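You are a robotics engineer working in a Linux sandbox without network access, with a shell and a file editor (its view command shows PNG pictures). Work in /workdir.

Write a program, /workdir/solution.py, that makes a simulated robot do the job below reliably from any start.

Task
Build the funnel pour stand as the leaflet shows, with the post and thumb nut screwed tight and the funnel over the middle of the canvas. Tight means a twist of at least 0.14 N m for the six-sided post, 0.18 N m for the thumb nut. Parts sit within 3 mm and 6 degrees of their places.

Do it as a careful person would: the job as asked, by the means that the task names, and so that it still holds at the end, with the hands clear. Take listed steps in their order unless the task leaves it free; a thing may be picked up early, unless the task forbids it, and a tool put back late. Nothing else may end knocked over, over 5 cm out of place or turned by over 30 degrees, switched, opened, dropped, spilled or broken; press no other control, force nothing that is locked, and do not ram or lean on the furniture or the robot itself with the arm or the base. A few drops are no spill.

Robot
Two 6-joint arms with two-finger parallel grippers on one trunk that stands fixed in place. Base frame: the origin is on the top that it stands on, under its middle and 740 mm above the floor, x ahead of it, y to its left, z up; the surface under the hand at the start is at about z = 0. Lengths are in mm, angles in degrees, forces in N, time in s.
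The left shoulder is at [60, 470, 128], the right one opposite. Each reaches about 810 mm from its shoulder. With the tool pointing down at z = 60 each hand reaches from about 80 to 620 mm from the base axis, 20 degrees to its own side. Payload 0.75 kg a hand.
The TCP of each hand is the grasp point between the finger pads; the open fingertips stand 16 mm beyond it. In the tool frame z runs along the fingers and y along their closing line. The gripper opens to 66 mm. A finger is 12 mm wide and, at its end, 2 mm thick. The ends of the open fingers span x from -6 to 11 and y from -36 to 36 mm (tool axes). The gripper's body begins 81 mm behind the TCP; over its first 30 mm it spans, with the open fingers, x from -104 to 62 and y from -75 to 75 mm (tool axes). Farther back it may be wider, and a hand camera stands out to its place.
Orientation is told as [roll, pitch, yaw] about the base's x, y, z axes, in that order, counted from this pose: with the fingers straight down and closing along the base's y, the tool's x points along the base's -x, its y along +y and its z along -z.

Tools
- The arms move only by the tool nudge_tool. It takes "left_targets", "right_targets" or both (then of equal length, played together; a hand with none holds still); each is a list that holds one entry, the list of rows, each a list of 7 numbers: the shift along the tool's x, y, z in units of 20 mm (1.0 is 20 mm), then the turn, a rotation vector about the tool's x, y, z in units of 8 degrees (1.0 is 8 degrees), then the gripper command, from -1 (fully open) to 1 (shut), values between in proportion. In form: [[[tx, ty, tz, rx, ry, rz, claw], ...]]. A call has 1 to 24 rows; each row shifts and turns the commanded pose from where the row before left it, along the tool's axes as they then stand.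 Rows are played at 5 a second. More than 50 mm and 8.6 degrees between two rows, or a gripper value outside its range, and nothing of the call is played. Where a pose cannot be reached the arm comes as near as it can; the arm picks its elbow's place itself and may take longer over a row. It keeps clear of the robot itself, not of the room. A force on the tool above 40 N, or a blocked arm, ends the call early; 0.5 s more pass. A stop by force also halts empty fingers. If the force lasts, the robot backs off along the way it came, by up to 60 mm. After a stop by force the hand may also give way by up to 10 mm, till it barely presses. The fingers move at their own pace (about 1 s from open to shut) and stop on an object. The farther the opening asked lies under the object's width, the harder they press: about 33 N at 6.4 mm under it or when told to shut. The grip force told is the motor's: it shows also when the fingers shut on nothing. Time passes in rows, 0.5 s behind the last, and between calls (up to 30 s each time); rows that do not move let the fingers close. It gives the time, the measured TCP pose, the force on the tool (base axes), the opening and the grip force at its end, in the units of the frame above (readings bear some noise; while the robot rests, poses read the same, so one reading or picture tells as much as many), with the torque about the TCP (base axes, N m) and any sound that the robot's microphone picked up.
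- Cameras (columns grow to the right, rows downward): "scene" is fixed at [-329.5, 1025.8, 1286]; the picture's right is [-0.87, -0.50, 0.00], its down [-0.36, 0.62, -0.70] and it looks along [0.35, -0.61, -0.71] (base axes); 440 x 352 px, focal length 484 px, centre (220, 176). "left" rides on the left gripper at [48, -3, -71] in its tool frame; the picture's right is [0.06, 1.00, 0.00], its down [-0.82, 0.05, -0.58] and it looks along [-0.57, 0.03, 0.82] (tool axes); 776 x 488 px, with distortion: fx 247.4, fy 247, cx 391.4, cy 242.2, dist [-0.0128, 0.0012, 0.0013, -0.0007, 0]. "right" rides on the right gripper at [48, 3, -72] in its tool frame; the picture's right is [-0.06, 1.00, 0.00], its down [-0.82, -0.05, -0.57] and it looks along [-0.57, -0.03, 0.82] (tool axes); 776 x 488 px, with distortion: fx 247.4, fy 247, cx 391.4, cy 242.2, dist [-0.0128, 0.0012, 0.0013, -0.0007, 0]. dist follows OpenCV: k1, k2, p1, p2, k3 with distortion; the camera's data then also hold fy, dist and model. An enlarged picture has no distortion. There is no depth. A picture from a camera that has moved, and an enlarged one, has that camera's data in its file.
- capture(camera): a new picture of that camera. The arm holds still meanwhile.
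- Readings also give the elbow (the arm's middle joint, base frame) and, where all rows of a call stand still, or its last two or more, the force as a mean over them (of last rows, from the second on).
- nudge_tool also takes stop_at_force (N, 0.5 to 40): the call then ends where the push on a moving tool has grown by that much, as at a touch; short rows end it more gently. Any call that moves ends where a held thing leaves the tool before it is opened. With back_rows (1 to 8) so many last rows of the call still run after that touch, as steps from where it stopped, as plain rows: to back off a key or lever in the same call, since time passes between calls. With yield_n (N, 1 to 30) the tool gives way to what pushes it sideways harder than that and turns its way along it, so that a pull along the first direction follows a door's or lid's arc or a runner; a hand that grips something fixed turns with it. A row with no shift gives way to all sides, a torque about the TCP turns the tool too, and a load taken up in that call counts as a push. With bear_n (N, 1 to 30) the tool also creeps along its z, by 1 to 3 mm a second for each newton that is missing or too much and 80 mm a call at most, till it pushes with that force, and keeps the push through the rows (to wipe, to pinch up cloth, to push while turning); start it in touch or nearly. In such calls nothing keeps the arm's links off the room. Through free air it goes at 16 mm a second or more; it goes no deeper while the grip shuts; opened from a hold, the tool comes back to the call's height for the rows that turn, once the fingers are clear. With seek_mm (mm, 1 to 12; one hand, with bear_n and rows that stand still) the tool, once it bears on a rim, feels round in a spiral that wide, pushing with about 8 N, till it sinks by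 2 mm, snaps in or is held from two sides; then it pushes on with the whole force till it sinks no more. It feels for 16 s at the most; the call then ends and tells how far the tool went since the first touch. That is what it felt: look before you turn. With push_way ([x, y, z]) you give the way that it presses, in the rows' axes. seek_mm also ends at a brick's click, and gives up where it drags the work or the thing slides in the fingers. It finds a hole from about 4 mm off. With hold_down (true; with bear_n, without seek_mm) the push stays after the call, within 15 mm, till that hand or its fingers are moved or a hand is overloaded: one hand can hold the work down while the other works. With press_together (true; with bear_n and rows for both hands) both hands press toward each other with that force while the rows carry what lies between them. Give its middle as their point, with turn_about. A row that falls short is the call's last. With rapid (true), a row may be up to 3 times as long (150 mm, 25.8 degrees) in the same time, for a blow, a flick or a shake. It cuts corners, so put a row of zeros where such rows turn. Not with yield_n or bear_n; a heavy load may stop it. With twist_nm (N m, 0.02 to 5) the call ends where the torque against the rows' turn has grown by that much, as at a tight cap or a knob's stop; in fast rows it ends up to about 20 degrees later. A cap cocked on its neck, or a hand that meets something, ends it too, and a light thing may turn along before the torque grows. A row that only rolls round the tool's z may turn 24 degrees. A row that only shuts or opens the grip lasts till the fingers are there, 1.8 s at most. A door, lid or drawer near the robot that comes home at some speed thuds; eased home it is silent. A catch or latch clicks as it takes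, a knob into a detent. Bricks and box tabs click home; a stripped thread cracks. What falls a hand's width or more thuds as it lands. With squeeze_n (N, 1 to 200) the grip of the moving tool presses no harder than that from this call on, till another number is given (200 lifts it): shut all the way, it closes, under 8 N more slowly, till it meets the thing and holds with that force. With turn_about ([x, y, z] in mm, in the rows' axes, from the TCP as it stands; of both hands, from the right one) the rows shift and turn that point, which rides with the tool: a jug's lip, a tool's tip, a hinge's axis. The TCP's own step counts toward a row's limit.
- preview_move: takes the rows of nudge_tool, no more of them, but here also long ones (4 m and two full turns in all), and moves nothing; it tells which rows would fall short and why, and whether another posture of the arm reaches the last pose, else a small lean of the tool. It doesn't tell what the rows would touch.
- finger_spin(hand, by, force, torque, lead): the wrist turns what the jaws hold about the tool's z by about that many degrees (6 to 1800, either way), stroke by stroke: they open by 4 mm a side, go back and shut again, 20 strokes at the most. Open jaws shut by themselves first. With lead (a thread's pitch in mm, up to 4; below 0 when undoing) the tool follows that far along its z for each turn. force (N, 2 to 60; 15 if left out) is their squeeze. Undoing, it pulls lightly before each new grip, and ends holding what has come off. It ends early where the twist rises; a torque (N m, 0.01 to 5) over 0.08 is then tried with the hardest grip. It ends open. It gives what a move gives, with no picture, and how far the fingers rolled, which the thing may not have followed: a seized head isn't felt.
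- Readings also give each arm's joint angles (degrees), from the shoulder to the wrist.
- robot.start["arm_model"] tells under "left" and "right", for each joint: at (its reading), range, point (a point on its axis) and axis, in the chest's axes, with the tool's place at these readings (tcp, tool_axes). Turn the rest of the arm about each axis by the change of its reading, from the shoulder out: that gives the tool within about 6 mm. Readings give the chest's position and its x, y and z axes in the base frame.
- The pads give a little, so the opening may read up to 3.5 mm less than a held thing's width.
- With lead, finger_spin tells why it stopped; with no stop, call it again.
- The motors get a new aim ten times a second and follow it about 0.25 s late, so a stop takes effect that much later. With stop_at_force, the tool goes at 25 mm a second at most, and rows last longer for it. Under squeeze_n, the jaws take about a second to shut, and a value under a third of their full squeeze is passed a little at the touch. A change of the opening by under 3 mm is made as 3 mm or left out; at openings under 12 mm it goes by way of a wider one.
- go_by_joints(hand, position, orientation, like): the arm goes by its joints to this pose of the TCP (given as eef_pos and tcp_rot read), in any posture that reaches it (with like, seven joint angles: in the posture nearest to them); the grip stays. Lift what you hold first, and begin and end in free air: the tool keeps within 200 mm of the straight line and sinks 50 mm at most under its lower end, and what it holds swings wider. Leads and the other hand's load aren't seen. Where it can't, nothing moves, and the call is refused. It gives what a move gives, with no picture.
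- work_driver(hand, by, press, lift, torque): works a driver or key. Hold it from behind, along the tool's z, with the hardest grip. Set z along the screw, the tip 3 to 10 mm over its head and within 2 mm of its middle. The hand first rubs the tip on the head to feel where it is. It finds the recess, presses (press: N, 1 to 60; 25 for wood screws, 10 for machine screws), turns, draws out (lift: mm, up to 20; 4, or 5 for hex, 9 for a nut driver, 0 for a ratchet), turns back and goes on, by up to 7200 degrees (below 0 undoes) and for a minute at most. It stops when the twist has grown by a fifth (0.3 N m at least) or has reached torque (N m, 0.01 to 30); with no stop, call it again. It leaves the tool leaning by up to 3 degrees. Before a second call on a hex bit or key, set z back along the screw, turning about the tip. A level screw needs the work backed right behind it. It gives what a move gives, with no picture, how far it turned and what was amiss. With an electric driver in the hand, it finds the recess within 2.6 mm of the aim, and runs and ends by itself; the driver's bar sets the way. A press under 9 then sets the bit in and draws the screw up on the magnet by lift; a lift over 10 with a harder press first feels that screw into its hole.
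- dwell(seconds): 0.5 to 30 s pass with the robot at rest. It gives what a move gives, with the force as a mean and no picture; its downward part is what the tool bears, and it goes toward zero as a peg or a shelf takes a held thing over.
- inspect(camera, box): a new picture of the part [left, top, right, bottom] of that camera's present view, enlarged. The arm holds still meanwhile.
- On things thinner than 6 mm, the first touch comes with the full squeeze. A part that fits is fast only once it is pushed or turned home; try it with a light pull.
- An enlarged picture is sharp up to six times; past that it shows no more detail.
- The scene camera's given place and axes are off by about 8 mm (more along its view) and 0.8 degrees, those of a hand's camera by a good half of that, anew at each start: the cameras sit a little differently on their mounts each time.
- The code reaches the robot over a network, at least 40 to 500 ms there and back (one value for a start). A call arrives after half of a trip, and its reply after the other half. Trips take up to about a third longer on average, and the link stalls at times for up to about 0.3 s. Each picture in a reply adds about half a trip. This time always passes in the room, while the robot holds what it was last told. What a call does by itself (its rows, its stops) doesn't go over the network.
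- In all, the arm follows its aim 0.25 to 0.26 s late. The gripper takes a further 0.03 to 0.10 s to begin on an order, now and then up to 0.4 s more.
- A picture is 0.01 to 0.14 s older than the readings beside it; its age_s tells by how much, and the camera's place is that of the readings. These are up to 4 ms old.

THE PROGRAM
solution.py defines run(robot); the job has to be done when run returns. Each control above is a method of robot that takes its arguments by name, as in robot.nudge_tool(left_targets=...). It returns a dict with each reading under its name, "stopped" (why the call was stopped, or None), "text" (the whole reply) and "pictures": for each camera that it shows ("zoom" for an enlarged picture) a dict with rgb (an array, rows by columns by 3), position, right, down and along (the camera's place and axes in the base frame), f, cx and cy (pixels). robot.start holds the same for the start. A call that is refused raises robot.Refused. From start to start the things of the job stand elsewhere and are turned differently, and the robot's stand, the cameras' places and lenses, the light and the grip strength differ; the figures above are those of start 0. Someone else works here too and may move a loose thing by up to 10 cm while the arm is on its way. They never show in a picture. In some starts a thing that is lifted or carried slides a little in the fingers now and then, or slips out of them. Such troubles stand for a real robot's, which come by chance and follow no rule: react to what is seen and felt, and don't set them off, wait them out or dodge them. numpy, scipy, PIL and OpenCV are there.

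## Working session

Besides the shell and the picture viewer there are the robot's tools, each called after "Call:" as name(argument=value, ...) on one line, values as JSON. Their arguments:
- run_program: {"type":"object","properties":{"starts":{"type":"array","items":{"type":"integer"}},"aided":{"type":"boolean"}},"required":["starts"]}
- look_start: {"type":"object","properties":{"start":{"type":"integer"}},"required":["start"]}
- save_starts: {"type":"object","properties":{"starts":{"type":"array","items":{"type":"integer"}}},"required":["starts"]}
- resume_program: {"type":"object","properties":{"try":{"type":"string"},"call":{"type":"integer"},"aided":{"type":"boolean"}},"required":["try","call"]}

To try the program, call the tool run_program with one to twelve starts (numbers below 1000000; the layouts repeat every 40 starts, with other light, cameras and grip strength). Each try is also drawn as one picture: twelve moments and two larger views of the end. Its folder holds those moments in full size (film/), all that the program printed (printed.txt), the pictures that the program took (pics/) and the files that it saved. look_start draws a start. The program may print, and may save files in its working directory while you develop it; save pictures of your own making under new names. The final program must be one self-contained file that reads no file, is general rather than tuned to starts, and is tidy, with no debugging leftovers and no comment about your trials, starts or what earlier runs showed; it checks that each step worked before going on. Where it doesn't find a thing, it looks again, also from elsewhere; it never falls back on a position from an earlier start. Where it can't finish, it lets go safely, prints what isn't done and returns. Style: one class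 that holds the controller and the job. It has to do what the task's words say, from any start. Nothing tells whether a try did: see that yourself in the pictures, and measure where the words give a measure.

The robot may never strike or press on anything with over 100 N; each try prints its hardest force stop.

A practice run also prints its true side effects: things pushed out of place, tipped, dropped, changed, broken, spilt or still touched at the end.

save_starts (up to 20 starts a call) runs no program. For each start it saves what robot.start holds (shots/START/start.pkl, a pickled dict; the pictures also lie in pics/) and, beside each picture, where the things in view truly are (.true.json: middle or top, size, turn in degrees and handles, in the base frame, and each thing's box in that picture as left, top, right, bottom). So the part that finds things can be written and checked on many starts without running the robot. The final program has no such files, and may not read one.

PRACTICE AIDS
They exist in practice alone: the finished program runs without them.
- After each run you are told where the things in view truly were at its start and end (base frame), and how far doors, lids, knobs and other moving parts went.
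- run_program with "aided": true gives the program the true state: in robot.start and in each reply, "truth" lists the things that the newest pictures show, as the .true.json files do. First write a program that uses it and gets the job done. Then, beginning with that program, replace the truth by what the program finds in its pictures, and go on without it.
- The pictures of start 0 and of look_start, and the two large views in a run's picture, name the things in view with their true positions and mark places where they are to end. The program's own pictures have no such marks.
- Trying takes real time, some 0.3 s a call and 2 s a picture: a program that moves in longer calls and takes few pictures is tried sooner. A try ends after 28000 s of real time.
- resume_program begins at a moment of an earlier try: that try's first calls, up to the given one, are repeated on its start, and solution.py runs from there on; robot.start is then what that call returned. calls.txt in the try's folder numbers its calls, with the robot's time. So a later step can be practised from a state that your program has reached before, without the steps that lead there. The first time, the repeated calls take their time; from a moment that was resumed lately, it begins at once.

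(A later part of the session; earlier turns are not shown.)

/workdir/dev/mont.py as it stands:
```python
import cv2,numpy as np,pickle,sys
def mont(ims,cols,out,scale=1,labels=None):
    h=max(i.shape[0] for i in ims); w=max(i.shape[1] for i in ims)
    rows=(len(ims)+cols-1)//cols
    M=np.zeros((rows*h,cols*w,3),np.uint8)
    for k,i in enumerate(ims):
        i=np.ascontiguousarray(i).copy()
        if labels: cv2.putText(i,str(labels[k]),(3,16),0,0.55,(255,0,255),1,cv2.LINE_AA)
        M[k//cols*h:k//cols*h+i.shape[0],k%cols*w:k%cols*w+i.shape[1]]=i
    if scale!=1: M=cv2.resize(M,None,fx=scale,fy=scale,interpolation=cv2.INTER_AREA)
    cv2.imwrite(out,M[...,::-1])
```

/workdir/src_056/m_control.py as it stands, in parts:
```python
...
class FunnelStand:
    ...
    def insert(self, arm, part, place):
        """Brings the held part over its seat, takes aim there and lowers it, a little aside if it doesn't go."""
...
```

View /workdir/pics/a.png

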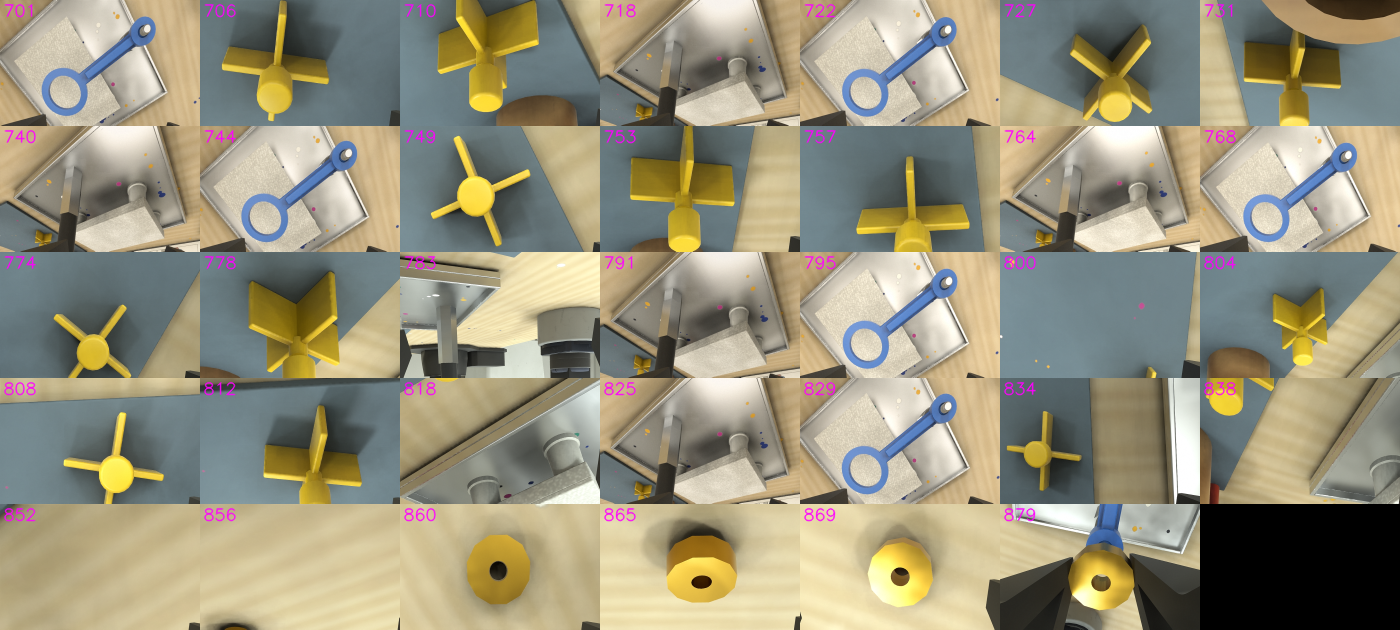

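```bash
cd /workdir; cat dev/mk.py; cat dev/tail.py | head -120; python dev/mk.py; cat lg dev/lg 2>/dev/null
```

```text
"""mk.py [RUN CALL] [until=N] [files]: the logged build; with RUN and CALL it resumes from that step's snapshot"""
import sys,build
a=sys.argv[1:]; extra=''
if a and a[0][0].isdigit(): extra+='RESUME = %r, %s\n'%tuple(a[:2]); a=a[2:]
for x in a: extra+='_J.until = %s\n'%x[6:] if x.startswith('until=') else open('/workdir/dev/'+x).read()
open('/workdir/solution.py','w').write("import os\nos.environ['OMP_NUM_THREADS']=os.environ['OPENBLAS_NUM_THREADS']='1'\n"+build.source()+open('/workdir/dev/tail.py').read()+extra)


# ================================================================ development harness
import pickle, time, sys, os, traceback, glob, resource
np.set_printoptions(precision=1, suppress=True, linewidth=200)
_out = open(os.environ.get('OUT', 'out.txt'), 'a')
_J = Record(job=None, depth=0)
def log(*a):
    print('#%-4d' % (_J.job.robot.n if _J.job and _J.job.robot else 0) + '  ' * _J.depth, *a, file=_out, flush=True)
def _strip(rep, n):
    rep = dict(rep); pics = rep.get('pictures') or {}
    if n:
        for v in pics.values(): os.makedirs('p', exist_ok=True); cv2.imwrite('p/%d.png' % n, v['rgb'])
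    rep['pictures'] = {k: {**v, 'rgb': None} for k, v in pics.items()}; return rep
SNAPPED = ['track_pan', 'measure_grip', 'detect', 'confirm', 'pick', 'shove', 'insert', 'tighten', 'move_canvas', 'travel']
def read_calls(run):
    f = open(glob.glob('/workdir/runs/%s/calls.pkl' % run)[0], 'rb')
    try:
        while 1: yield pickle.load(f)
    except (EOFError, pickle.UnpicklingError): pass
class Halt(BaseException): pass
class Recorder:
    def __init__(s, robot):
        s.r = robot; s.n = 0; s.Refused = robot.Refused; s.start = robot.start
        s.f = open('calls.pkl', 'wb'); pickle.dump((0, 'start', {}, _strip(s.start, 0)), s.f)
    def __getattr__(s, name):
        def call(**kw):
            s.n += 1
            try: rep = getattr(s.r, name)(**kw)
            except s.r.Refused as e:
                log('REFUSED', name, e); s.n -= REFUSED_UNCOUNTED; raise
            pickle.dump((s.n, name, kw, _strip(rep, s.n if name in ('capture', 'inspect') else 0)), s.f); s.f.flush()
            if rep.get('stopped'): log('STOP', rep['stopped'][:90], *[l[-24:] for l in rep['text'].splitlines() if 'first touch' in l])
            if 'sound' in rep.get('text', '').lower(): log('SOUND', [l for l in rep['text'].splitlines() if 'sound' in l.lower()])
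            return rep
        return call
REFUSED_UNCOUNTED = 0
def _pose(T): return '%s t%.0f h%.0f' % (T[:3, 3], angle(T[:3, 2], Z), heading(T[:3, 0]))
def _tool(T): return '%s lean %.0f>%.0f' % (T[:3, 3], lean_of(T), heading(T[:3, 2]))
def _show(x):
    if isinstance(x, Record): return getattr(x, 'hand', None) or getattr(x, 'name', '')
    return '%.1f' % x if isinstance(x, (int, float)) else ''
def _force(arm): return 'F%s gap %.1f' % (np.array(_J.job.reading[arm.hand + '_contact_force']), arm.gap)
def _wrap(name, after=None, enter=True):
    owner = FunnelStand if hasattr(FunnelStand, name) else None
    fn = getattr(owner, name) if owner else globals()[name]
    def call(*a, **k):
        b = a[1:] if owner else a; t = time.process_time()
        if enter: log(name, *filter(None, map(_show, b)))
        _J.depth += enter
        try: r = fn(*a, **k)
        finally: _J.depth -= enter
        if after:
            m = after(r, *b, **k); t = time.process_time() - t
            if m: log('=' if enter else name, m, '(%.0fs)' % t if t > 3 and not enter else '')
        return r
    setattr(owner, name, call) if owner else globals().__setitem__(name, call)
_support = support
def support(*a):
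    _J.last = _support(*a); return _J.last
_wrap('survey', lambda r: ' | '.join('%s %s' % (t.name, _pose(t.pose)) for t in [_J.job.pan] + _J.job.fixtures[:3]) + ' errors %s' % [a.errors[:6] for a in _J.job.arms])
for _n in ('place_pan', 'install', 'install_canvas', 'move_canvas', 'tighten', 'search', 'recover', 'set_down', 'insert'): _wrap(_n)
_wrap('find', lambda r, name, *a: '%s %s' % (name, '%s %.2f/%.2f' % (_pose(r.pose), *r.score) if r else None), False)
_wrap('refit', lambda r, *a: setattr(_J, 'refit', r), False)
_wrap('track_pan', lambda r, v: '%s %s %.2f/%.2f' % (r, _pose(_J.job.pan.pose), *_J.refit.score), False)
_wrap('confirm', lambda r, arm, p: '%s %.2f' % (_pose(p.pose), _J.refit.score[0]), False)
_wrap('measure_grip', lambda r, arm, v: 'in tool %s axis %s h%.0f %.2f' % (arm.grip[:3, 3], 100 * arm.grip[:3, 2], heading(arm.grip[:3, 0]), _support(arm.held, v, _J.job.blockers(arm.held))[0]), False)
_wrap('take_hold', lambda r, arm, p, *a: '%s in tool %s h%.0f %s' % (p.name, arm.grip[:3, 3], heading(arm.grip[:3, 0]), _force(arm)), False)
_wrap('plan_move', lambda r, arms, sc, t, seat: r and '%s %.1f pick %s place %s %s' % (r.arm.hand, r.cost, _tool(t.pose @ r.grasp), _tool(r.place), '' if r.seat is seat else 'REST') or 'NONE', False)
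_wrap('plan_canvas', lambda r, *a: r and '%.1f pick %s tilt %d place %s tilt %d' % (r.cost, _tool(r.pick[0] @ r.grasp), r.pick[1], _tool(r.place[0] @ r.grasp), r.place[1]) or 'NONE', False)
_wrap('plan_pan_place', lambda r, *a: _pose(r), False)
_wrap('shove', lambda r, plan, *a: '%s from %s by %s got %s' % (plan.arm.hand, _tool(plan.tool), (plan.move @ plan.tool - plan.tool)[:3, 3], r[:3, 3]))
_wrap('take_stance', lambda r, plan, w: w < 1 and '%s at %s miss %s' % (plan.arm.hand, _tool(plan.tool), (plan.arm.tool - plan.tool)[:3, 3]), False)
_wrap('lower', lambda r, arm, goal, mouth: '%s miss %s %s' % (r, arm.tool[:3, 3] - goal[:3, 3], _force(arm)), False)
_wrap('feel_down', lambda r, arm, goal, level: '%s foot %s' % (r, ((arm.tool - goal) @ arm.grip)[:3, 3]), False)
_wrap('track_base', lambda r, p, v: p.seat[0] != 'pan' and '%s %.2f' % (_pose(_J.job.named(p.seat[0]).pose), _J.refit.score[0]), False)
_wrap('on_seat', lambda r, p: '%s %s' % (r, twist_of(inverse(_J.job.seat_of(p)) @ p.pose)[:3]), False)
_wrap('ring_offset', lambda r: '%.2f' % r, False)
_wrap('gauge', lambda r, *ps: ' | '.join('%s %s' % (p.name, twist_of(inverse(_J.job.seat_of(p)) @ p.pose)[[0, 1, 2, 5]]) for p in ps) + ' %.2f' % _J.refit.score[0], False)
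_wrap('snug', lambda r, arm: '%s q5 %.0f T %.2f %s' % (r, arm.q[5], -dot(_J.job.reading[arm.hand + '_wrist_torque'], arm.tool[:3, 2]), _force(arm)), False)
_wrap('gone', lambda r, t, *a: r and t.name, False)
_wrap('route', lambda r, arm, sc, goal: r is None and 'NONE %s -> %s' % (_tool(arm.tool), _tool(goal)), False)
_init = Setback.__init__
Setback.__init__ = lambda s, m: (log('SETBACK', m), _init(s, m))[1]
# ---- snapshots
import io
_IDS = {id(v): (n, k) for n, kind in KINDS.items() for k, v in vars(kind).items() if v is not None}
class _Rgb(np.ndarray): pass
_make_view = make_view
def make_view(picture, arm, reading):
    v = _make_view(picture, arm, reading); v.rgb = v.rgb.view(_Rgb); v.rgb.call = _J.job.robot.n if _J.job else 0; return v
class _P(pickle.Pickler):
    def persistent_id(s, o):
        if id(o) in _IDS: return ('kind', *_IDS[id(o)])
        if isinstance(o, _Rgb) and hasattr(o, 'call'): return ('rgb', o.call)
        if isinstance(o, Recorder): return ('robot',)
class _U(pickle.Unpickler):
    def persistent_load(s, p):
        if p[0] == 'kind': return getattr(KINDS.get(p[1]), p[2], None)
        if p[0] == 'robot': return None
        rgb = cv2.GaussianBlur(cv2.imread('/workdir/runs/%s/p/%d.png' % (s.run, p[1])), (0, 0), 0.7).view(_Rgb); rgb.call = p[1]; return rgb
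def snap(label, *args):
    if not _J.job.robot or not _J.job.robot.r: return
    b = io.BytesIO(); state = dict(vars(_J.job)); state['reading'] = {k: v for k, v in state['reading'].items() if k != 'pictures'}
    _P(b).dump((state, args))
    with open('snaps.pkl', 'ab') as f: pickle.dump((_J.job.robot.n, label, b.getvalue()), f)
def snaps(run):
    f = open('/workdir/runs/%s/snaps.pkl' % run, 'rb')
    try:
        while 1: yield pickle.load(f)
    except (EOFError, pickle.UnpicklingError): pass
def unsnap(run, data):
    u = _U(io.BytesIO(data)); u.run = run; state, args = u.load(); job = FunnelStand.__new__(FunnelStand); vars(job).update(state); return job, args
def _snapping(name):
    fn = getattr(FunnelStand, name)
    def call(s, *a, **k):
        snap(name, a, k); return fn(s, *a, **k)
    setattr(FunnelStand, name, call)
for _n in SNAPPED: _snapping(_n)
_persist = FunnelStand.persist
#!/bin/bash
# lg RUN lo hi : filtered log
awk -v lo=${2:-0} -v hi=${3:-99999} '{n=substr($1,2)+0; if(n>=lo&&n<=hi)print}' /workdir/runs/$1/out.txt | cut -c1-${W:-150} | grep -v "${F:-on_seat False\|confirm\|track_pan True\|find riser\|take_hold}"
```

Call:
run_program(starts=[398,370], aided=true)

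```text
start 398: the program ran to its end; ended at 2225 s after 1309 calls; force stops 0; side effects: none; picture: runs/057_start398/film.png
truly, at the start (base frame, mm): drip pan middle [267.0, 4.0, 11.0], turned 90.0 degrees; canvas riser middle [408.0, 414.0, 12.0], turned -156.0 degrees; canvas riser middle [399.0, 283.0, 21.0], turned 130.0 degrees; canvas riser middle [380.0, 215.0, 21.0], turned -35.0 degrees; canvas riser middle [271.0, 178.0, 21.0], turned -68.0 degrees; small canvas middle [293.0, 280.0, 49.0], turned -90.0 degrees; spacer sleeve middle [472.0, -257.0, 9.0], turned -90.0 degrees; ring arm middle [275.0, -330.0, 16.0], turned -172.0 degrees; pouring funnel middle [437.0, -156.0, 43.0], turned 89.0 degrees; funnel divider middle [297.0, -176.0, 28.0], turned -10.0 degrees; six-sided post middle [405.0, -335.0, 82.0], turned 90.0 degrees; thumb nut middle [145.0, -222.0, 8.0], turned -137.0 degrees; riser board middle [333.0, 279.0, 21.0], turned -90.0 degrees; funnel board middle [315.0, -255.0, 31.0], turned -90.0 degrees; funnel stand leaflet middle [584.0, -38.0, 133.0], turned -90.0 degrees; red painting t-shirt middle [256.0, -529.0, 35.0], its own corners (two of the hem, then the upper outer ends) [[197.0, -553.0, 1.0], [247.0, -506.0, 1.0], [362.0, -539.0, 1.0], [281.0, -568.0, 1.0]], the middle of its top edge [272.0, -550.0, 77.0], 17% lying open
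truly, at the end (base frame, mm): drip pan middle [276.0, 14.0, 11.0], turned 97.0 degrees; canvas riser middle [257.0, 72.0, 23.0], turned 0.0 degrees; canvas riser middle [272.0, -46.0, 23.0], turned -156.0 degrees; canvas riser middle [328.0, 82.0, 23.0], turned 147.0 degrees; small canvas middle [299.0, 17.0, 46.0], turned 96.0 degrees; spacer sleeve middle [197.0, 5.0, 101.0], turned 30.0 degrees; ring arm middle [256.0, 12.0, 136.0], turned 97.0 degrees; pouring funnel middle [300.0, 19.0, 121.0], turned 136.0 degrees; funnel divider middle [299.0, 18.0, 159.0], turned -83.0 degrees; six-sided post middle [196.0, 4.0, 84.0], turned 112.0 degrees; thumb nut middle [196.0, 4.0, 154.0], turned 23.0 degrees; riser board middle [333.0, 279.0, 21.0], turned -90.0 degrees; red painting t-shirt middle [256.0, -529.0, 35.0], its own corners (two of the hem, then the upper outer ends) [[197.0, -553.0, 1.0], [247.0, -506.0, 1.0], [362.0, -539.0, 1.0], [281.0, -568.0, 1.0]], the middle of its top edge [272.0, -550.0, 77.0], 17% lying open; funnel board middle [314.0, -255.0, 31.0], turned -90.0 degrees; yellow towel middle [285.0, 536.0, 22.0], its own corners [[229.0, 581.0, 1.0], [191.0, 496.0, 28.0], [217.0, 469.0, 1.0], [424.0, 474.0, 3.0]], 28% lying open
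Setback: the riser doesn't stay on its seat
Setback: the riser doesn't stay on its seat
The stand is built.

start 370: the program ran to its end; ended at 1418 s after 643 calls; force stops 0; side effects: none; picture: runs/057_start370/film.png
truly, at the start (base frame, mm): drip pan middle [382.0, 69.0, 11.0], turned -92.0 degrees; canvas riser middle [363.0, 217.0, 21.0], turned 117.0 degrees; canvas riser middle [455.0, 354.0, 21.0], turned 90.0 degrees; canvas riser middle [397.0, 282.0, 21.0], turned -9.0 degrees; canvas riser middle [445.0, 273.0, 21.0], turned -142.0 degrees; small canvas middle [325.0, 325.0, 49.0], turned -90.0 degrees; spacer sleeve middle [431.0, -85.0, 9.0], turned -4.0 degrees; ring arm middle [331.0, -284.0, 16.0], turned -107.0 degrees; pouring funnel middle [485.0, -121.0, 43.0], turned 166.0 degrees; funnel divider middle [279.0, -113.0, 28.0], turned 61.0 degrees; six-sided post middle [432.0, -303.0, 82.0], turned 83.0 degrees; thumb nut middle [241.0, -183.0, 14.0], turned 128.0 degrees; funnel board middle [351.0, -213.0, 31.0], turned -97.0 degrees; riser board middle [365.0, 325.0, 21.0], turned -90.0 degrees; funnel stand leaflet middle [635.0, 60.0, 133.0], turned -90.0 degrees; red painting t-shirt middle [306.0, -479.0, 35.0], its own corners (two of the hem, then the upper outer ends) [[246.0, -503.0, 1.0], [297.0, -456.0, 1.0], [412.0, -490.0, 1.0], [330.0, -518.0, 1.0]], the middle of its top edge [322.0, -500.0, 77.0], 17% lying open
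truly, at the end (base frame, mm): drip pan middle [193.0, 30.0, 11.0], turned -89.0 degrees; canvas riser middle [131.0, 88.0, 23.0], turned -57.0 degrees; canvas riser middle [202.0, 90.0, 23.0], turned 105.0 degrees; canvas riser middle [134.0, -32.0, 23.0], turned 62.0 degrees; canvas riser middle [205.0, -30.0, 23.0], turned -51.0 degrees; small canvas middle [166.0, 29.0, 46.0], turned 90.0 degrees; spacer sleeve middle [237.0, -2.0, 17.0], turned -42.0 degrees; ring arm middle [329.0, -285.0, 16.0], turned -107.0 degrees; pouring funnel middle [484.0, -123.0, 43.0], turned 165.0 degrees; funnel divider middle [279.0, -113.0, 28.0], turned 61.0 degrees; six-sided post middle [273.0, 31.0, 84.0], turned -149.0 degrees; thumb nut middle [240.0, -183.0, 14.0], turned 128.0 degrees; riser board middle [365.0, 325.0, 21.0], turned -90.0 degrees; red painting t-shirt middle [306.0, -479.0, 35.0], its own corners (two of the hem, then the upper outer ends) [[246.0, -503.0, 1.0], [297.0, -456.0, 1.0], [412.0, -490.0, 1.0], [330.0, -518.0, 1.0]], the middle of its top edge [322.0, -500.0, 77.0], 17% lying open; funnel stand leaflet middle [635.0, 60.0, 133.0], turned -90.0 degrees; funnel board middle [350.0, -213.0, 31.0], turned -97.0 degrees
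Setback: the sleeve can't be grasped
Setback: the sleeve can't be grasped
Setback: the sleeve can't be grasped
Setback: the sleeve can't be grasped
Setback: the sleeve can't be grasped
halted in step 9
```

```bash
cd /workdir; grep -n "SETBACK\|STOP\|SOUND" runs/057_start370/out.txt | cut -c1-160; echo; grep -n "SETBACK\|STOP\|SOUND" runs/057_start398/out.txt | cut -c1-160; echo; F=XXXX ./dev/lg 057_start370 520 700 2>/dev/null | head -90
```

```text
121:#461    STOP stopped in row 24 (left hand): the torque grew by the amount asked; the commanded pose is 
146:#548      STOP stopped in row 3 (left hand): it sank and bears again, or is held from two sides; the comm ouch: [-3.3, 1.1, -60.1]
153:#561    SETBACK the sleeve can't be grasped
164:#577    SETBACK the sleeve can't be grasped
175:#597    SETBACK the sleeve can't be grasped
186:#616    SETBACK the sleeve can't be grasped
197:#635    SETBACK the sleeve can't be grasped

80:#288    SETBACK the riser doesn't stay on its seat
129:#450    SETBACK the riser doesn't stay on its seat
234:#844    STOP stopped in row 23 (right hand): the torque grew by the amount asked; the commanded pose is
305:#1157   STOP stopped in row 13 (right hand): the torque grew by the amount asked; the commanded pose is

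#521      feel_down True foot [ 0.3 -0.8 62.1] 
#523      lower False miss [-11.5  -2.2  58.6] F[-1.1  1.3  8.8] gap 17.8 
#528      measure_grip in tool [33.8 -2.9  5.6] axis [-99.    3.6 -13.7] h147 0.58 
#528      track_pan False [189.6  26.9   0.7] t0 h-88 0.00/0.00 
#528      track_base [270.6  30.4   9.2] t0 h-177 0.45 
#532      measure_grip in tool [39.3 -5.5 -6.1] axis [-99.6   7.4  -5.9] h114 0.60 
#532      track_pan False [189.6  26.9   0.7] t0 h-88 0.00/0.00 
#532      track_base [270.6  29.3   9.4] t0 h-177 0.49 
#543      feel_down True foot [-0.8  0.7 78.2] 
#548      STOP stopped in row 3 (left hand): it sank and bears again, or is held from two sides; the comm ouch: [-3.3, 1.1, -60.1]
#548      feel_down True foot [  0.2  -0.9 -24.7] 
#548      lower True miss [ -1.3   0.3 -24.5] F[-0.4 -1.3  2. ] gap 17.8 
#561    track_pan True [190.4  27.2   0.8] t0 h-88 0.62/0.75 
#561    find sleeve [218.7 -23.1  18.7] t91 h-51 0.73/0.73 
#561    on_seat False [ 51.1 -55.2 -58.8] 
#561    plan_move NONE (127s)
#561    SETBACK the sleeve can't be grasped
#561  recover
#567    track_pan True [190.2  26.9   0.1] t0 h-88 0.59/0.41 
#567    place_pan 30.0
#567      plan_pan_place [190.2  26.9   0.1] t0 h-88 
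#567  STEP 9
#567  install sleeve
#577    track_pan True [189.5  26.2   0. ] t0 h-88 0.65/0.73 
#577    find sleeve [217.5 -24.1  18.2] t90 h139 0.83/0.48 
#577    on_seat False [ 51.2 -55.4 -58.7] 
#577    plan_move NONE (125s)
#577    SETBACK the sleeve can't be grasped
#577  recover
#586    track_pan True [190.1  27.1  -0. ] t0 h-88 0.58/0.45 
#586    place_pan 30.0
#586      plan_pan_place [190.1  27.1  -0. ] t0 h-88 
#586  STEP 9
#586  install sleeve
#597    track_pan True [189.4  26.5  -0.3] t0 h-88 0.67/0.86 
#597    find sleeve [217.8 -23.7  18.7] t90 h138 0.63/0.57 
#597    on_seat False [ 51.2 -55.2 -58.1] 
#597    plan_move NONE (129s)
#597    SETBACK the sleeve can't be grasped
#597  recover
#606    track_pan True [190.2  27.1   0.1] t0 h-88 0.60/0.38 
#606    place_pan 30.0
#606      plan_pan_place [190.2  27.1   0.1] t0 h-88 
#606  STEP 9
#606  install sleeve
#616    track_pan True [189.6  26.6  -0.3] t0 h-88 0.64/0.77 
#616    find sleeve [251.   13.5  18.2] t91 h-36 0.82/0.45 
#616    on_seat False [ 15.1 -21.  -58.4] 
#616    plan_move NONE (118s)
#616    SETBACK the sleeve can't be grasped
#616  recover
#625    track_pan True [190.   27.2   0.1] t0 h-88 0.59/0.42 
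#625    place_pan 30.0
#625      plan_pan_place [190.   27.2   0.1] t0 h-88 
#625  STEP 9
#625  install sleeve
#635    track_pan True [189.9  27.2   0.3] t0 h-89 0.60/0.92 
#635    find sleeve [251.4  13.6  18.6] t90 h136 0.85/0.90 
#635    on_seat False [ 15.  -20.9 -58.4] 
#635    plan_move NONE (130s)
#635    SETBACK the sleeve can't be grasped
#635  recover
#643    track_pan True [190.3  27.2   0. ] t0 h-88 0.60/0.40 
#643    place_pan 30.0
#643      plan_pan_place [190.3  27.2   0. ] t0 h-88 
#643  HALT
#643  END t=1418 cpu=747 mem=344
```

```bash
cd /workdir; F=XXXX ./dev/lg 057_start398 0 60 | head -50; echo ...; grep -n "find nut\|find divider\|gone" runs/057_start398/out.txt | cut -c1-150
```

```text
#0    STEP 1
#0    survey
#57     find canvas [288.7 279.1  41.5] t0 h89 0.80/0.71 
#57     find funnel [ 431.9 -157.2    5.6] t1 h-0 0.68/0.88 
#57     find ring arm [ 276.4 -391.7    6.6] t1 h97 0.74/0.82 
#57     find divider [ 290.8 -177.5    6.8] t0 h170 0.74/0.68 
#57     find nut [ 141.  -223.3    1.5] t9 h173 0.52/0.38 
#57     find sleeve [ 491.2 -259.6    8.5] t90 h98 0.70/0.83 
#57     find riser [395.1 281.6   5.8] t1 h5 0.67/0.67 
#57     find riser [266.3 177.2   6.4] t0 h4 0.66/0.68 
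#57     find riser [374.9 213.8   6.3] t1 h0 0.64/0.68 
#57     find riser [407.9 399.   13.2] t93 h-70 0.65/0.82 
#57   = pan [261.2   3.1   0. ] t0 h90 | board [ 308.5 -256.8    0. ] t0 h-0 | board [328.7 278.6   0. ] t0 h-1 | leaflet [578.2 -40.3   0. ] t0 h-0 e
#57   STEP 2
#57   place_pan
#57     plan_pan_place [266.2  11.1   0. ] t0 h100 
#57     shove 200.0 3.0
...
6:#57     find divider [ 290.8 -177.5    6.8] t0 h170 0.74/0.68 
7:#57     find nut [ 141.  -223.3    1.5] t9 h173 0.52/0.38 
288:#1036   find nut [ 138.8 -222.8    1.2] t2 h-45 0.66/0.95 
300:#1080   find nut [191.5   4.9 154.2] t1 h11 0.74/0.90 
308:#1172 find nut [190.9   4.1 148. ] t1 h79 0.77/0.89 
331:#1231   find divider [ 290.6 -177.3    6.6] t1 h169 0.69/0.92 
343:#1271   find divider [293.4  18.8 137.6] t0 h97 0.79/0.94 
358:#1303   find divider [294.6  17.2 137.1] t0 h97 0.86/0.77 
```

```bash
cd /workdir; F=XXXX ./dev/lg 057_start370 470 530; echo; F=XXXX ./dev/lg 057_start398 95 520 | cut -c1-140 | grep -v "track_pan True\|confirm"; python - <<'E'
import sys; sys.path.insert(0,'dev')
from mont import mont
import cv2,glob,os
ns=sorted(int(os.path.basename(f)[:-4]) for f in glob.glob('runs/057_start370/p/*.png'))
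sel=[n for n in ns if 490<=n<=562]
ims=[]
for n in sel:
    im=cv2.imread('runs/057_start370/p/%d.png'%n); s=min(340/im.shape[1],260/im.shape[0]); ims.append(cv2.resize(im,None,fx=s,fy=s,interpolation=cv2.INTER_AREA))
mont(ims,4,'pics/a.png',labels=sel)
E
```

```text
#475  track_pan True [190.8  27.3   0.4] t0 h-89 0.57/0.67 
#475  find post [270.6  30.    9.4] t0 h-178 0.62/0.03 
#475  STEP 9
#475  install sleeve
#486    find sleeve [ 426.  -131.    11.2] t90 h-5 0.45/0.41 
#486    on_seat False [165.8 150.1 -66.5] 
#486    plan_move left 6.0 pick [428.7 -92.7  17.4] lean 45>-94 place [270.9  36.9 115.8] lean 45>-88  (4s)
#491    confirm [ 427. -130.   11.] t90 h-91 0.45 
#499    take_hold sleeve in tool [22.9  0.1 31.1] h179 F[-2.8  3.4  2.5] gap 17.8 
#500    insert left sleeve
#505      measure_grip in tool [30.8 -3.4 19.3] axis [-82.2   7.2 -56.5] h173 0.49 
#505      track_pan True [189.6  26.9   0.7] t0 h-88 0.56/0.81 
#505      track_base [270.2  30.    9.5] t0 h-177 0.52 
#518      feel_down True foot [-1.  -0.4 79. ] 
#521      feel_down True foot [ 0.3 -0.8 62.1] 
#523      lower False miss [-11.5  -2.2  58.6] F[-1.1  1.3  8.8] gap 17.8 
#528      measure_grip in tool [33.8 -2.9  5.6] axis [-99.    3.6 -13.7] h147 0.58 
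#528      track_pan False [189.6  26.9   0.7] t0 h-88 0.00/0.00 
#528      track_base [270.6  30.4   9.2] t0 h-177 0.45 

#99     take_hold riser in tool [ 1.   0.9 23.6] h165 F[-2.1  0.6  3.4] gap 23.3 
#100    insert left riser
#105      measure_grip in tool [ 0.6  0.6 24.2] axis [   0.2   -0.5 -100. ] h162 0.87 
#115      feel_down True foot [ 0.2 -0.3  7. ] 
#116      lower True miss [ 0.1  0.1 -0.2] F[ 2.4 -5.6 10.5] gap 23.3 
#128    find riser [266.6 -46.3   8.7] t0 h-49 0.81/0.18 
#128    on_seat True [0.3 0.1 0.1] 
#128  STEP 4
#128  install riser
#137    find riser [407.5 399.3  11.9] t94 h-86 0.74/0.84 
#137    on_seat False [ 306.7 -191.3    4. ] 
#137    plan_move left 17.9 pick [403.5 413.7  20.6] lean 11>106 place [425.  360.1  28.9] lean 11>93 REST (11s)
#147    take_hold riser in tool [-16.2   0.4   4.3] h-180 F[ 2.7 -0.1  0.8] gap 22.4 
#148    set_down left
#152      measure_grip in tool [-16.7   0.3   4.4] axis [97.   1.  24.2] h178 0.76 
#164    find riser [427.5 344.1  18.5] t93 h-42 0.78/0.69 
#164    on_seat False [ 249.6 -204.8   10.5] 
#164    plan_move left 14.9 pick [426.5 364.2  27. ] lean 18>-87 place [424.7 365.2  28.5] lean 19>-87 REST (11s)
#174    take_hold riser in tool [16.3 -1.4 12.4] h180 F[3.2 0.2 5.4] gap 22.6 
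#175    set_down left
#179      measure_grip in tool [16.3  0.8 12.1] axis [-97.6  -1.8 -21.8] h175 0.85 
#191    find riser [430.9 343.7  18.4] t94 h-159 0.78/0.86 
#191    on_seat False [ 248.7 -208.2   10.5] 
#191    plan_move left 15.0 pick [429.7 363.8  26.7] lean 19>-87 place [424.7 365.2  28.5] lean 19>-87 REST (10s)
#200    take_hold riser in tool [16.4 -0.4 13.1] h180 F[2.8 0.3 4.6] gap 22.5 
#201    set_down left
#205      measure_grip in tool [16.2  0.7 13.5] axis [-96.5  -0.9 -26.3] h180 0.85 
#217    find riser [430.1 343.7  18.3] t94 h-136 0.77/0.85 
#217    on_seat False [ 248.9 -207.4   10.4] 
#217    plan_move left 15.0 pick [429.  363.9  26.6] lean 19>-87 place [424.7 365.2  28.5] lean 19>-87 REST (11s)
#225    take_hold riser in tool [16.8 -1.4 12.3] h180 F[-0.5 -0.3  1.6] gap 22.5 
#226    set_down left
#230      measure_grip in tool [16.3  0.8 12.7] axis [-96.3  -1.8 -26.9] h-174 0.85 
#242    find riser [426.  344.8  18.5] t94 h-134 0.80/0.87 
#242    on_seat False [ 250.5 -203.5   10.6] 
#242    plan_move left 15.0 pick [425.1 365.   26.9] lean 19>-87 place [424.7 365.2  28.5] lean 19>-87 REST (11s)
#252    take_hold riser in tool [16.6  0.1 12.6] h179 F[10.4 -1.1 -0.2] gap 22.6 
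#253    set_down left
#257      measure_grip in tool [16.2  0.6 13.5] axis [-96.5  -0.6 -26.1] h-178 0.86 
#269    find riser [426.2 343.1  18.3] t94 h-10 0.77/0.85 
#269    on_seat False [ 248.7 -203.5   10.4] 
#269    plan_move left 15.0 pick [424.8 363.2  26.7] lean 19>-86 place [424.7 365.2  28.5] lean 19>-87 REST (11s)
#279    take_hold riser in tool [16.4  1.3 14.3] h178 F[2.9 1.2 5.8] gap 22.6 
#280    set_down left
#284      measure_grip in tool [16.5  0.5 14.8] axis [-96.3   0.5 -26.9] h179 0.84 
#288    SETBACK the riser doesn't stay on its seat
#288  recover
#294    place_pan 30.0
#294      plan_pan_place [270.5  14.1  -0.6] t0 h97 
#294  STEP 4
#294  install riser
#302    find riser [428.6 344.1  18.8] t94 h-165 0.71/0.80 
#302    on_seat False [ 249.5 -206.2   11.6] 
#302    plan_move left 17.1 pick [426.8 364.3  27. ] lean 19>-85 place [424.7 365.2  28.5] lean 19>-87 REST (11s)
#312    take_hold riser in tool [-16.    0.4  13.4] h0 F[2.5 1.5 6.3] gap 22.4 
#313    set_down left
#317      measure_grip in tool [-16.2   0.5  13.4] axis [ 96.1  -0.1 -27.7] h3 0.89 
#329    find riser [430.3 343.4  17.7] t92 h-157 0.71/0.69 
#329    on_seat False [ 248.5 -207.8   10.5] 
#329    plan_move left 17.3 pick [429.2 363.3  26.6] lean 17>-87 place [424.7 365.2  28.5] lean 19>-87 REST (11s)
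#338    take_hold riser in tool [-14.8   0.2  14.1] h1 F[1.6 0.1 4.9] gap 22.5 
#339    set_down left
#343      measure_grip in tool [-14.9   0.7  13.9] axis [ 96.5  -1.2 -26.1] h-3 0.90 
#355    find riser [425.3 343.7  17.7] t92 h-4 0.70/0.71 
#355    on_seat False [ 249.4 -202.9   10.5] 
#355    plan_move left 17.1 pick [424.4 363.5  26.7] lean 17>-87 place [424.7 365.2  28.5] lean 19>-87 REST (11s)
#364    take_hold riser in tool [-17.1   0.7  12.4] h1 F[-1.   1.4  4.9] gap 22.4 
#365    set_down left
#369      measure_grip in tool [-17.1   0.6  11.7] axis [ 97.   -0.4 -24.2] h-2 0.90 
#381    find riser [427.5 344.1  17.8] t93 h-48 0.67/0.70 
#381    on_seat False [ 249.5 -205.2   10.6] 
#381    plan_move left 17.4 pick [426.6 362.8  26.8] lean 11>-87 place [424.8 364.   28.9] lean 12>-87 REST (11s)
#389    take_hold riser in tool [-17.    0.3   9.8] h1 F[0.7 0.  4.2] gap 22.4 
#390    set_down left
#394      measure_grip in tool [-17.    0.5   9.7] axis [ 99.1  -0.1 -13.6] h-2 0.88 
#406    find riser [426.3 343.6  18.4] t93 h-145 0.80/0.70 
#406    on_seat False [ 249.2 -203.9   11.2] 
#406    plan_move left 17.1 pick [425.1 363.7  26.9] lean 18>-87 place [424.7 365.2  28.5] lean 19>-87 REST (11s)
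#415    take_hold riser in tool [-17.1  -0.9  14.1] h1 F[1.4 0.5 5.1] gap 22.1 
#416    set_down left
#420      measure_grip in tool [-17.4   0.4  13.7] axis [ 96.9   0.8 -24.7] h-2 0.90 
#432    find riser [429.  345.2  18. ] t93 h-5 0.71/0.69 
#432    on_seat False [ 250.5 -206.7   10.8] 
#432    plan_move left 17.2 pick [427.9 365.2  26.7] lean 18>-87 place [424.7 365.2  28.5] lean 19>-87 REST (11s)
#441    take_hold riser in tool [-15.6  -0.6  14.3] h-0 F[0.7 0.6 5.1] gap 22.4 
#442    set_down left
#446      measure_grip in tool [-15.7   0.3  13.6] axis [ 96.7   1.1 -25.3] h-1 0.90 
#450    SETBACK the riser doesn't stay on its seat
#450  recover
#456    place_pan 30.0
#456      plan_pan_place [270.3  13.5  -0.4] t0 h97 
#456  STEP 4
#456  install riser
#464    find riser [427.7 343.6  18. ] t93 h-173 0.72/0.71 
#464    on_seat False [ 249.5 -205.6   11.9] 
#464    plan_move left 17.3 pick [426.9 358.4  27. ] lean 12>93 place [470.  420.1  22.9] lean 11>103 REST (25s)
#473    take_hold riser in tool [-17.9  -0.9   4.9] h-180 F[-0.7 -0.4  4.5] gap 22.4 
#474    set_down left
#478      measure_grip in tool [-17.6   0.4   5.4] axis [97.2  0.8 23.6] h180 0.78 
#490    find riser [474.1 405.1  12.4] t93 h-127 0.80/0.69 
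#490    on_seat False [ 305.2 -258.8    6.6] 
#490    plan_move left 5.4 pick [468.7 428.9  18. ] lean 48>-77 place [246.1  74.6  31.6] lean 45>-24  
#499    take_hold riser in tool [12.4  0.8 21.5] h180 F[1.6 1.4 5. ] gap 22.6 
#500    insert left riser
#506      measure_grip in tool [12.8  0.4 21.6] axis [-71.4   1.  -70. ] h179 0.73 
#518      feel_down True foot [-0.   0.4  7.2] 
#519      lower True miss [ 0.1 -0.6  0.6] F[0.5 5.3 8.3] gap 22.5 
```

View /workdir/pics/a.png

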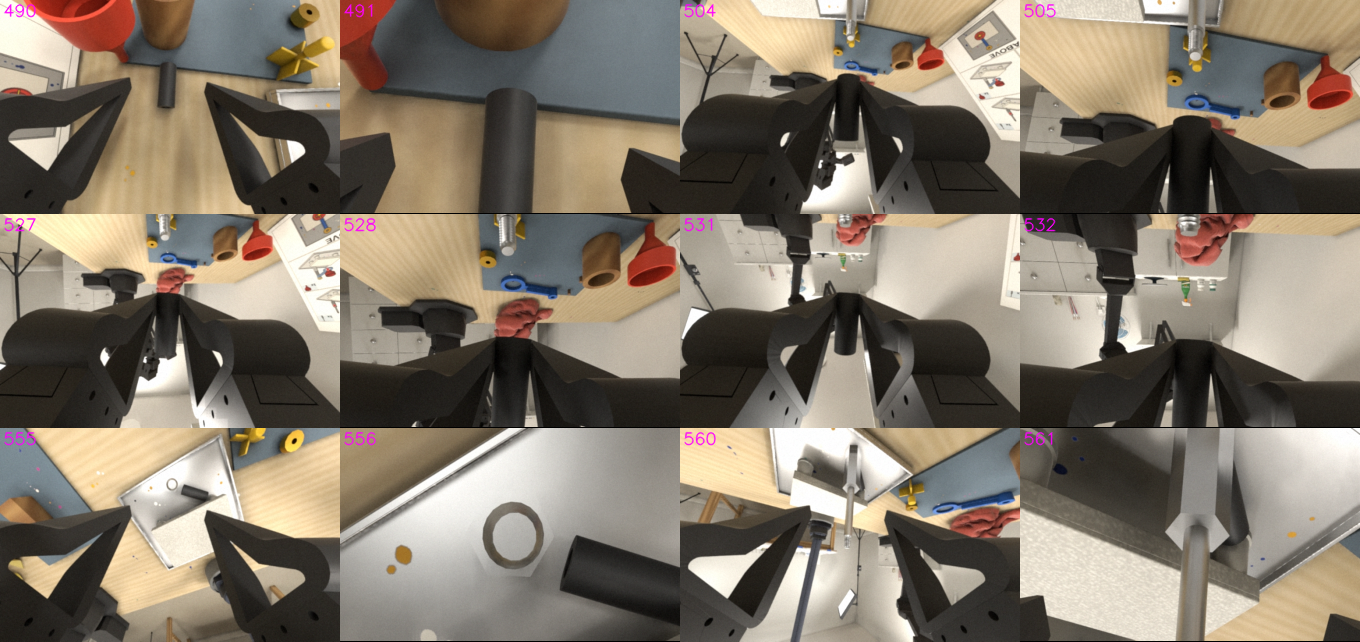

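```bash
cd /workdir; cat src/e_find.py
```

```text
# ---------------------------------------------------------------- finding things

FLAT = (30, 30, 0.01, 0.01, 0.01, 8)


def votes_for(colour, points, views, blockers=()):
    """How well each point shows a colour, on average over the views that see it; 0.3 where none does."""
    flat = points.reshape(-1, 3)
    total, count = np.full(len(flat), 0.15), np.full(len(flat), 0.5)
    for view in views:
        seen = in_sight(view, flat, blockers)
        total[seen] += likeness(view, sample(view, project(view, flat[seen])), colour)
        count += seen
    return (total / count).reshape(points.shape[:-1])


def likely_spots(name, views, blockers, area, level, count):
    """The places in an area (x and y ranges) at that level where the thing's colour stands out at its size."""
    kind = KINDS[name]
    cell, radius = np.clip(kind.shape.radius / 6, 4, 15), kind.shape.radius
    tops = [apply(pose, kind.shape.corners)[:, 2].max() for pose in kind.rests[0]]
    spots = grid(*(steps(low - radius, high + radius, cell) for low, high in area), np.linspace(9, 0.8 * max(tops), 4))
    plan = votes_for(kind.colour, spots + level * Z, views, blockers).max(-1) ** 2
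    inner, outer = (ndimage.gaussian_filter(plan, share * radius / cell) for share in (0.4, 1.2))
    spots = spots[:, :, 0] * [1, 1, 0] + level * Z
    inside = (abs(spots[..., :2] - np.mean(area, 1)) <= np.ptp(area, 1) / 2 + cell / 2).all(-1)
    score = np.where(inside, inner - 0.7 * outer, 0)
    peaks = (score == ndimage.maximum_filter(score, 1 + 2 * int(0.6 * radius / cell))) & (score > 0.02)
    return spots[peaks][np.argsort(-score[peaks])[:count]]


def likely_poses(name, views, blockers, spot):
    """For each way that the thing can rest, its best pose near the spot, with a score; the best first."""
    kind = KINDS[name]
    cell, radius = max(2.5, kind.shape.radius / 18), kind.shape.radius
    outer = hull(kind.shape.corners)
    halo = skin_points(outer, 2 * cell)
    halo += 2.5 * cell * unit(halo - outer.middle)
    skin, halo = (p[np.random.default_rng(0).permutation(len(p))[:150]] for p in (kind.skin, halo))
    probes = np.vstack([skin, halo])
    signs = np.r_[np.full(len(skin), 1 / len(skin)), np.full(len(halo), -0.6 / len(halo))]
    cells = [np.round([apply(pose, probes) / cell for pose in poses]).astype(int) for poses in kind.rests]
    wide, slack = max(abs(c[..., :2]).max() for c in cells), int(0.45 * radius / cell) + 2
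    side = np.arange(-wide - slack, wide + slack + 1)
    volume = votes_for(kind.colour, spot + cell * grid(side, side, np.arange(max(c[..., 2].max() for c in cells) + 1)),
                       views, blockers)
    moves = grid(*[np.arange(-slack, slack + 1)] * 2, [0]).reshape(-1, 3)
    strides, found = np.array(volume.strides) // volume.itemsize, []
    for poses, places in zip(kind.rests, cells):
        index = np.maximum(places + [wide + slack, wide + slack, 0], 0) @ strides
        scores = np.array([volume.ravel()[index + move @ strides] @ signs for move in moves])
        move, pose = np.unravel_index(scores.argmax(), scores.shape)
        found.append((scores.max(), shift(spot + cell * moves[move]) @ poses[pose]))
    return sorted(found, key=lambda pair: -pair[0])


def slope_view(view, blockers):
    """The view with the slopes of its brightness for colours, and with none where the blockers are."""
    light = cv2.GaussianBlur(log_colour(view.rgb.astype(np.float32))[..., 2], (0, 0), 0.8)
    slopes = np.dstack([*np.gradient(light)[::-1], 0 * light])
    for thing in [*finger_things(view.tool, view.gap), *blockers]:
        if thing.name != "pan":
            patch = cv2.convexHull(project(view, apply(thing.pose, thing.shape.corners)).round().astype(np.int32))
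            cv2.polylines(cv2.fillConvexPoly(slopes, patch, 0), [patch], True, 0, 5)
    slopes[[0, -1]] = slopes[:, [0, -1]] = 0
    return Record(**{**vars(view), "rgb": slopes})


def traced_poses(name, views, blockers, spots):
    """For a pale thing on pale ground: the few resting poses at the spots whose outlines run along most edges."""
    kind, centre, found = KINDS[name], spots.mean(0), []
    views = [slope_view(view, blockers) for view in views if view.focus[0] < 1.1 * view.arm.lens.focus[0]][:4]
    for tilt in kind.tilts:
        for yaw in np.arange(0, 360 if tilt % 180 else kind.period, 220 / kind.shape.radius):
            pose = resting(kind.shape, turn(Z, yaw) @ turn(Y, tilt) @ turn(Z, 30))
            scores = np.zeros(len(spots))
            for view in views:
                eye = apply(inverse(pose), view.eye - centre)
                points, across, _ = visible_edges(kind.shape, eye, kind.shape.radius / 6)
                points, across = apply(pose, points), across @ pose[:3, :3].T
                normals = unit(project(view, centre + points + across) - project(view, centre + points))
                slopes = sample(view, project(view, spots[:, None] + points))[..., :2]
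                scores += np.minimum(abs(dot(slopes, normals)) / 0.03, 1).mean(1)
            found.append((scores.max(), shift(spots[scores.argmax()]) @ pose))
    return [pose for _, pose in sorted(found, key=lambda pair: -pair[0])[:4]]


def traced_canvas(pose, view):
    """The pose, shifted and turned in its plane, in which all four sides of the canvas's top run along edges."""
    spots, found = grid(steps(-125, 125, 1), steps(-100, 100, 1), [16])[:, :, 0], []
    for turned in pose @ turn(Z, steps(-40, 40, 1)):
        plan, scores = sample(view, project(view, apply(turned, spots))), 1
        for axis, (half, span) in enumerate([(75, 100), (50, 150)]):
            edges = length(ndimage.uniform_filter1d(np.gradient(plan, axis=axis), 20, 1 - axis))
            edges = ndimage.uniform_filter1d(np.minimum(edges, 15), span, 1 - axis)
            scores = scores * np.roll(edges, half, axis) * np.roll(edges, -half, axis)
        scores, middles = scores[75:-75, 50:-50], spots[75:-75, 50:-50].reshape(-1, 3)
        found.append((scores.max(), turned @ shift(middles[scores.argmax()] * [1, 1, 0])))
    return max(found, key=lambda pair: pair[0])[1]


def best_turn(thing, pose, views, blockers):
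    """The pose, turned about its z to where the views show most of the thing's colour."""
    poses, core = pose @ turn(Z, steps(0, 355, 5)), thing.skin[::1 + len(thing.skin) // 60]
    return poses[votes_for(thing.colour, np.array([apply(p, core) for p in poses]), views, blockers).mean(1).argmax()]


def edge_match(thing, view, blockers, reach, colour=None):
    """The thing's outline in a view, how far off the edges lie (mm), how clear they are, and a pixel's size."""
    line = outline(view, thing, blockers)
    pixel = length(view.eye - middle_of(thing)) / view.focus[0]
    offsets, clear = edge_offsets(view, line, max(reach / pixel, 1.5), colour)
    line.wrench *= pixel
    return line, offsets * pixel, clear, pixel


def fit(thing, views, blockers, spread, reach=4, pivot=None):
    """Moves the thing onto its outline in the views: first by colour, then by any edge.

    The spread tells how unsure its place and turn are, about its middle or in the pivot's frame.
    The reach tells how far to search.
    """
    drift, spread = np.zeros(6), np.asarray(spread, float)
    coarse = [(size, thing.colour) for size in (25, 15, 10, 7, 5, 4, 3, 2) if size <= reach]
    for size, colour in coarse + [(size, None) for size in (2, 1.3, 0.8, 0.6) if size < reach + 1.5]:
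        centre, equations = shift(middle_of(thing)) if pivot is None else pivot, []
        for view in views:
            line, offsets, clear, pixel = edge_match(thing, view, blockers, size, colour)
            noise = max(size / 4, 0.4 * pixel)
            equations.append((line.wrench @ twists(centre) / noise, offsets / noise, 0.15 * clear))
        step = robust_step(equations, 1, drift, spread)
        thing.pose = centre @ motion(step) @ inverse(centre) @ thing.pose
        drift += step


def seek(thing, views, blockers, spread, pivot=None):
    """Tries many small moves within the spread, and fits the thing from the one that the views bear out best."""
    centre, spread = shift(middle_of(thing)) if pivot is None else pivot, np.asarray(spread, float)
    offsets, rows, marks = steps(-12, 12, 0.25), [], []
    for view in views:
        pixel = length(view.eye - middle_of(thing)) / view.focus[0]
        line = outline(view, thing, blockers, 2 / pixel)
        profile = profiles(view, line, offsets / pixel)
        strength = contrast(profile)
        peaks = np.minimum(strength, 1) * (strength == ndimage.maximum_filter1d(strength, 5))
        mark = np.minimum(6 * ndimage.gaussian_filter1d(peaks, 2.4), 1)
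        colour = likeness(view, profile[:, 1:-1], thing.colour) * line.limb[:, None]
        mark[:, 5:-5] += 0.5 * (colour[:, :-10] - colour[:, 10:])
        rows.append(line.wrench @ twists(centre) * pixel / 0.25)
        marks.append(mark)
    rows, marks = np.vstack(rows), np.vstack(marks)
    dice, moves = np.random.default_rng(0), np.zeros((1, 6))
    for share in (1, 0.4, 0.15):
        moves = np.vstack([moves, np.resize(moves, (3000, 6)) + share * spread * dice.normal(size=(3000, 6))])
        index = np.clip((moves @ rows.T + marks.shape[1] / 2).astype(int), 0, marks.shape[1] - 1)
        scores = marks[np.arange(len(marks)), index].sum(1) / (len(marks) + 10) - 0.005 * length(moves / spread) ** 2
        moves = moves[np.argsort(-scores)[:30]]
    thing.pose = centre @ motion(moves[0]) @ inverse(centre) @ thing.pose
    fit(thing, views, blockers, spread, 0, pivot)


def support(thing, views, blockers):
    """What share of the thing's edges the views show, and how well its colour fills just its silhouette."""
    edges, fills = [np.zeros(10)], [np.zeros(10)]
    for view in views:
        line, offsets, clear, pixel = edge_match(thing, view, blockers, 1)
        edges.append(np.sqrt(clear) * np.exp(-(offsets / max(0.6, 0.8 * pixel)) ** 2))
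        if thing.colour:
            limb, across = line.pixels[line.limb], max(1.2 / pixel, 1.5) * line.normals[line.limb]
            inner, outer = (likeness(view, sample(view, limb + way * across), thing.colour) for way in (-1, 1))
            fills.append(inner - outer)
    return np.concatenate(edges).mean(), np.concatenate(fills).mean()


def best_views(views, point, blockers, count=6):
    views = [view for view in views if in_sight(view, point + 12 * STAR, blockers).sum() > 1]
    return sorted(views, key=lambda view: length(view.eye - point) / view.focus[0])[:count]


def merit(thing):
    return 2 * thing.score[0] + thing.score[1]


def refit(thing, views, blockers, spread, reach=0):
    """A copy of the thing, with its support, fitted from its pose and from where its colour leads within the reach."""
    copies = [make_thing(thing.name, thing.pose) for _ in range(1 + (reach > 0))]
    for copy in copies[1:]:
        fit(copy, views, blockers, FLAT, reach)
    for copy in copies:
        seek(copy, views, blockers, spread)
        copy.score = support(copy, views, blockers)
    return max(copies, key=merit)


def find(name, views, blockers, scene, spots, poses=()):
    """The best match for a thing near the spots or at the poses, either way round; None if there is none."""
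    radius = KINDS[name].shape.radius

    def match(pose, close):
        thing = make_thing(name, pose)
        near = best_views(views, middle_of(thing), blockers)
        if near:
            if close:
                seek(thing, near, blockers, (2, 2, 2, 70 / radius, 70 / radius, 8 if name == "post" else 150 / radius))
            fit(thing, near, blockers, (8, 8, 4, 8, 8, 15), 0 if close else max(5, radius / 10))
            thing.score = support(thing, near, blockers)
        return near and thing

    def best(things):
        things = [thing for thing in things if thing and length(scene.walls - middle_of(thing)[:2]).min() > 10]
        return max(things, key=lambda thing: merit(thing) - max(sunk(scene, thing) - 1.5, 0) / 6, default=None)

    guesses = [guess for spot in spots for guess in likely_poses(name, views, blockers, spot)]
    guesses.sort(key=lambda guess: -guess[0])
    guesses = [pose for score, pose in guesses[:8] if score > max(0.15, 0.7 * guesses[0][0])]
    nudges = [(0 * X, 0), (X, 20), (-X, -20), (Y, 0), (-Y, 30)] if name == "post" else [(0 * X, 0)]
    found = best([match(shift(4 * way) @ pose @ turn(Z, spin), True) for pose in poses for way, spin in nudges]
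                 + [match(pose, False) for pose in [*poses, *guesses]])
    return best([found, match(found.pose @ found.flip, True)]) if found and name not in ("canvas", "sleeve") else found


def find_flat(name, views, blockers, area):
    """The rough pose of a large thing that lies flat in the area; the area's middle if nothing stands out."""
    spots = likely_spots(name, views, blockers, area, 0, 2)
    guesses = [guess for spot in spots for guess in likely_poses(name, views, blockers, spot)]
    return max(guesses, key=lambda guess: guess[0])[1] if guesses else shift([*np.mean(area, 1), 0])


def tidied(thing):
    """The thing's pose with a slight tilt taken out and, if it is round, with its x axis toward its tilt."""
    axis = thing.pose[:3, 2]
    pose = thing.pose
    if thing.name in ("riser", "sleeve", "nut", "funnel"):
        pose = shift(pose[:3, 3]) @ turn(Z, heading(axis)) @ turn(Y, angle(axis, Z))
    if angle(axis, Z) < 3:
        pose = shift(middle_of(thing)) @ swing(axis, Z) @ shift(-middle_of(thing)) @ pose
    return pose


def gone(thing, views, blockers):
    """Whether the views show that the thing isn't where it was."""
    core = apply(thing.pose, thing.skin[::1 + len(thing.skin) // 60])
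    return thing.name != "post" and votes_for(thing.colour, core, views, blockers).mean() < 0.09


def find_cloths(views):
    """Points that fill the cloths on the table, as far as the views let them be told from empty space."""
    spots = grid(steps(100, 620, 12), steps(-720, 720, 12), steps(6, 102, 12))
    filled = np.logical_and.accumulate(votes_for(COLOURS["cloth"], spots, views) > 0.65, axis=2)
    patches, count = ndimage.label(ndimage.binary_opening(filled[..., 0], np.ones((2, 2))))
    wide = np.isin(patches, np.flatnonzero(np.bincount(patches.ravel()) > 50)) & (patches > 0)
    return spots[filled & wide[..., None]]
```

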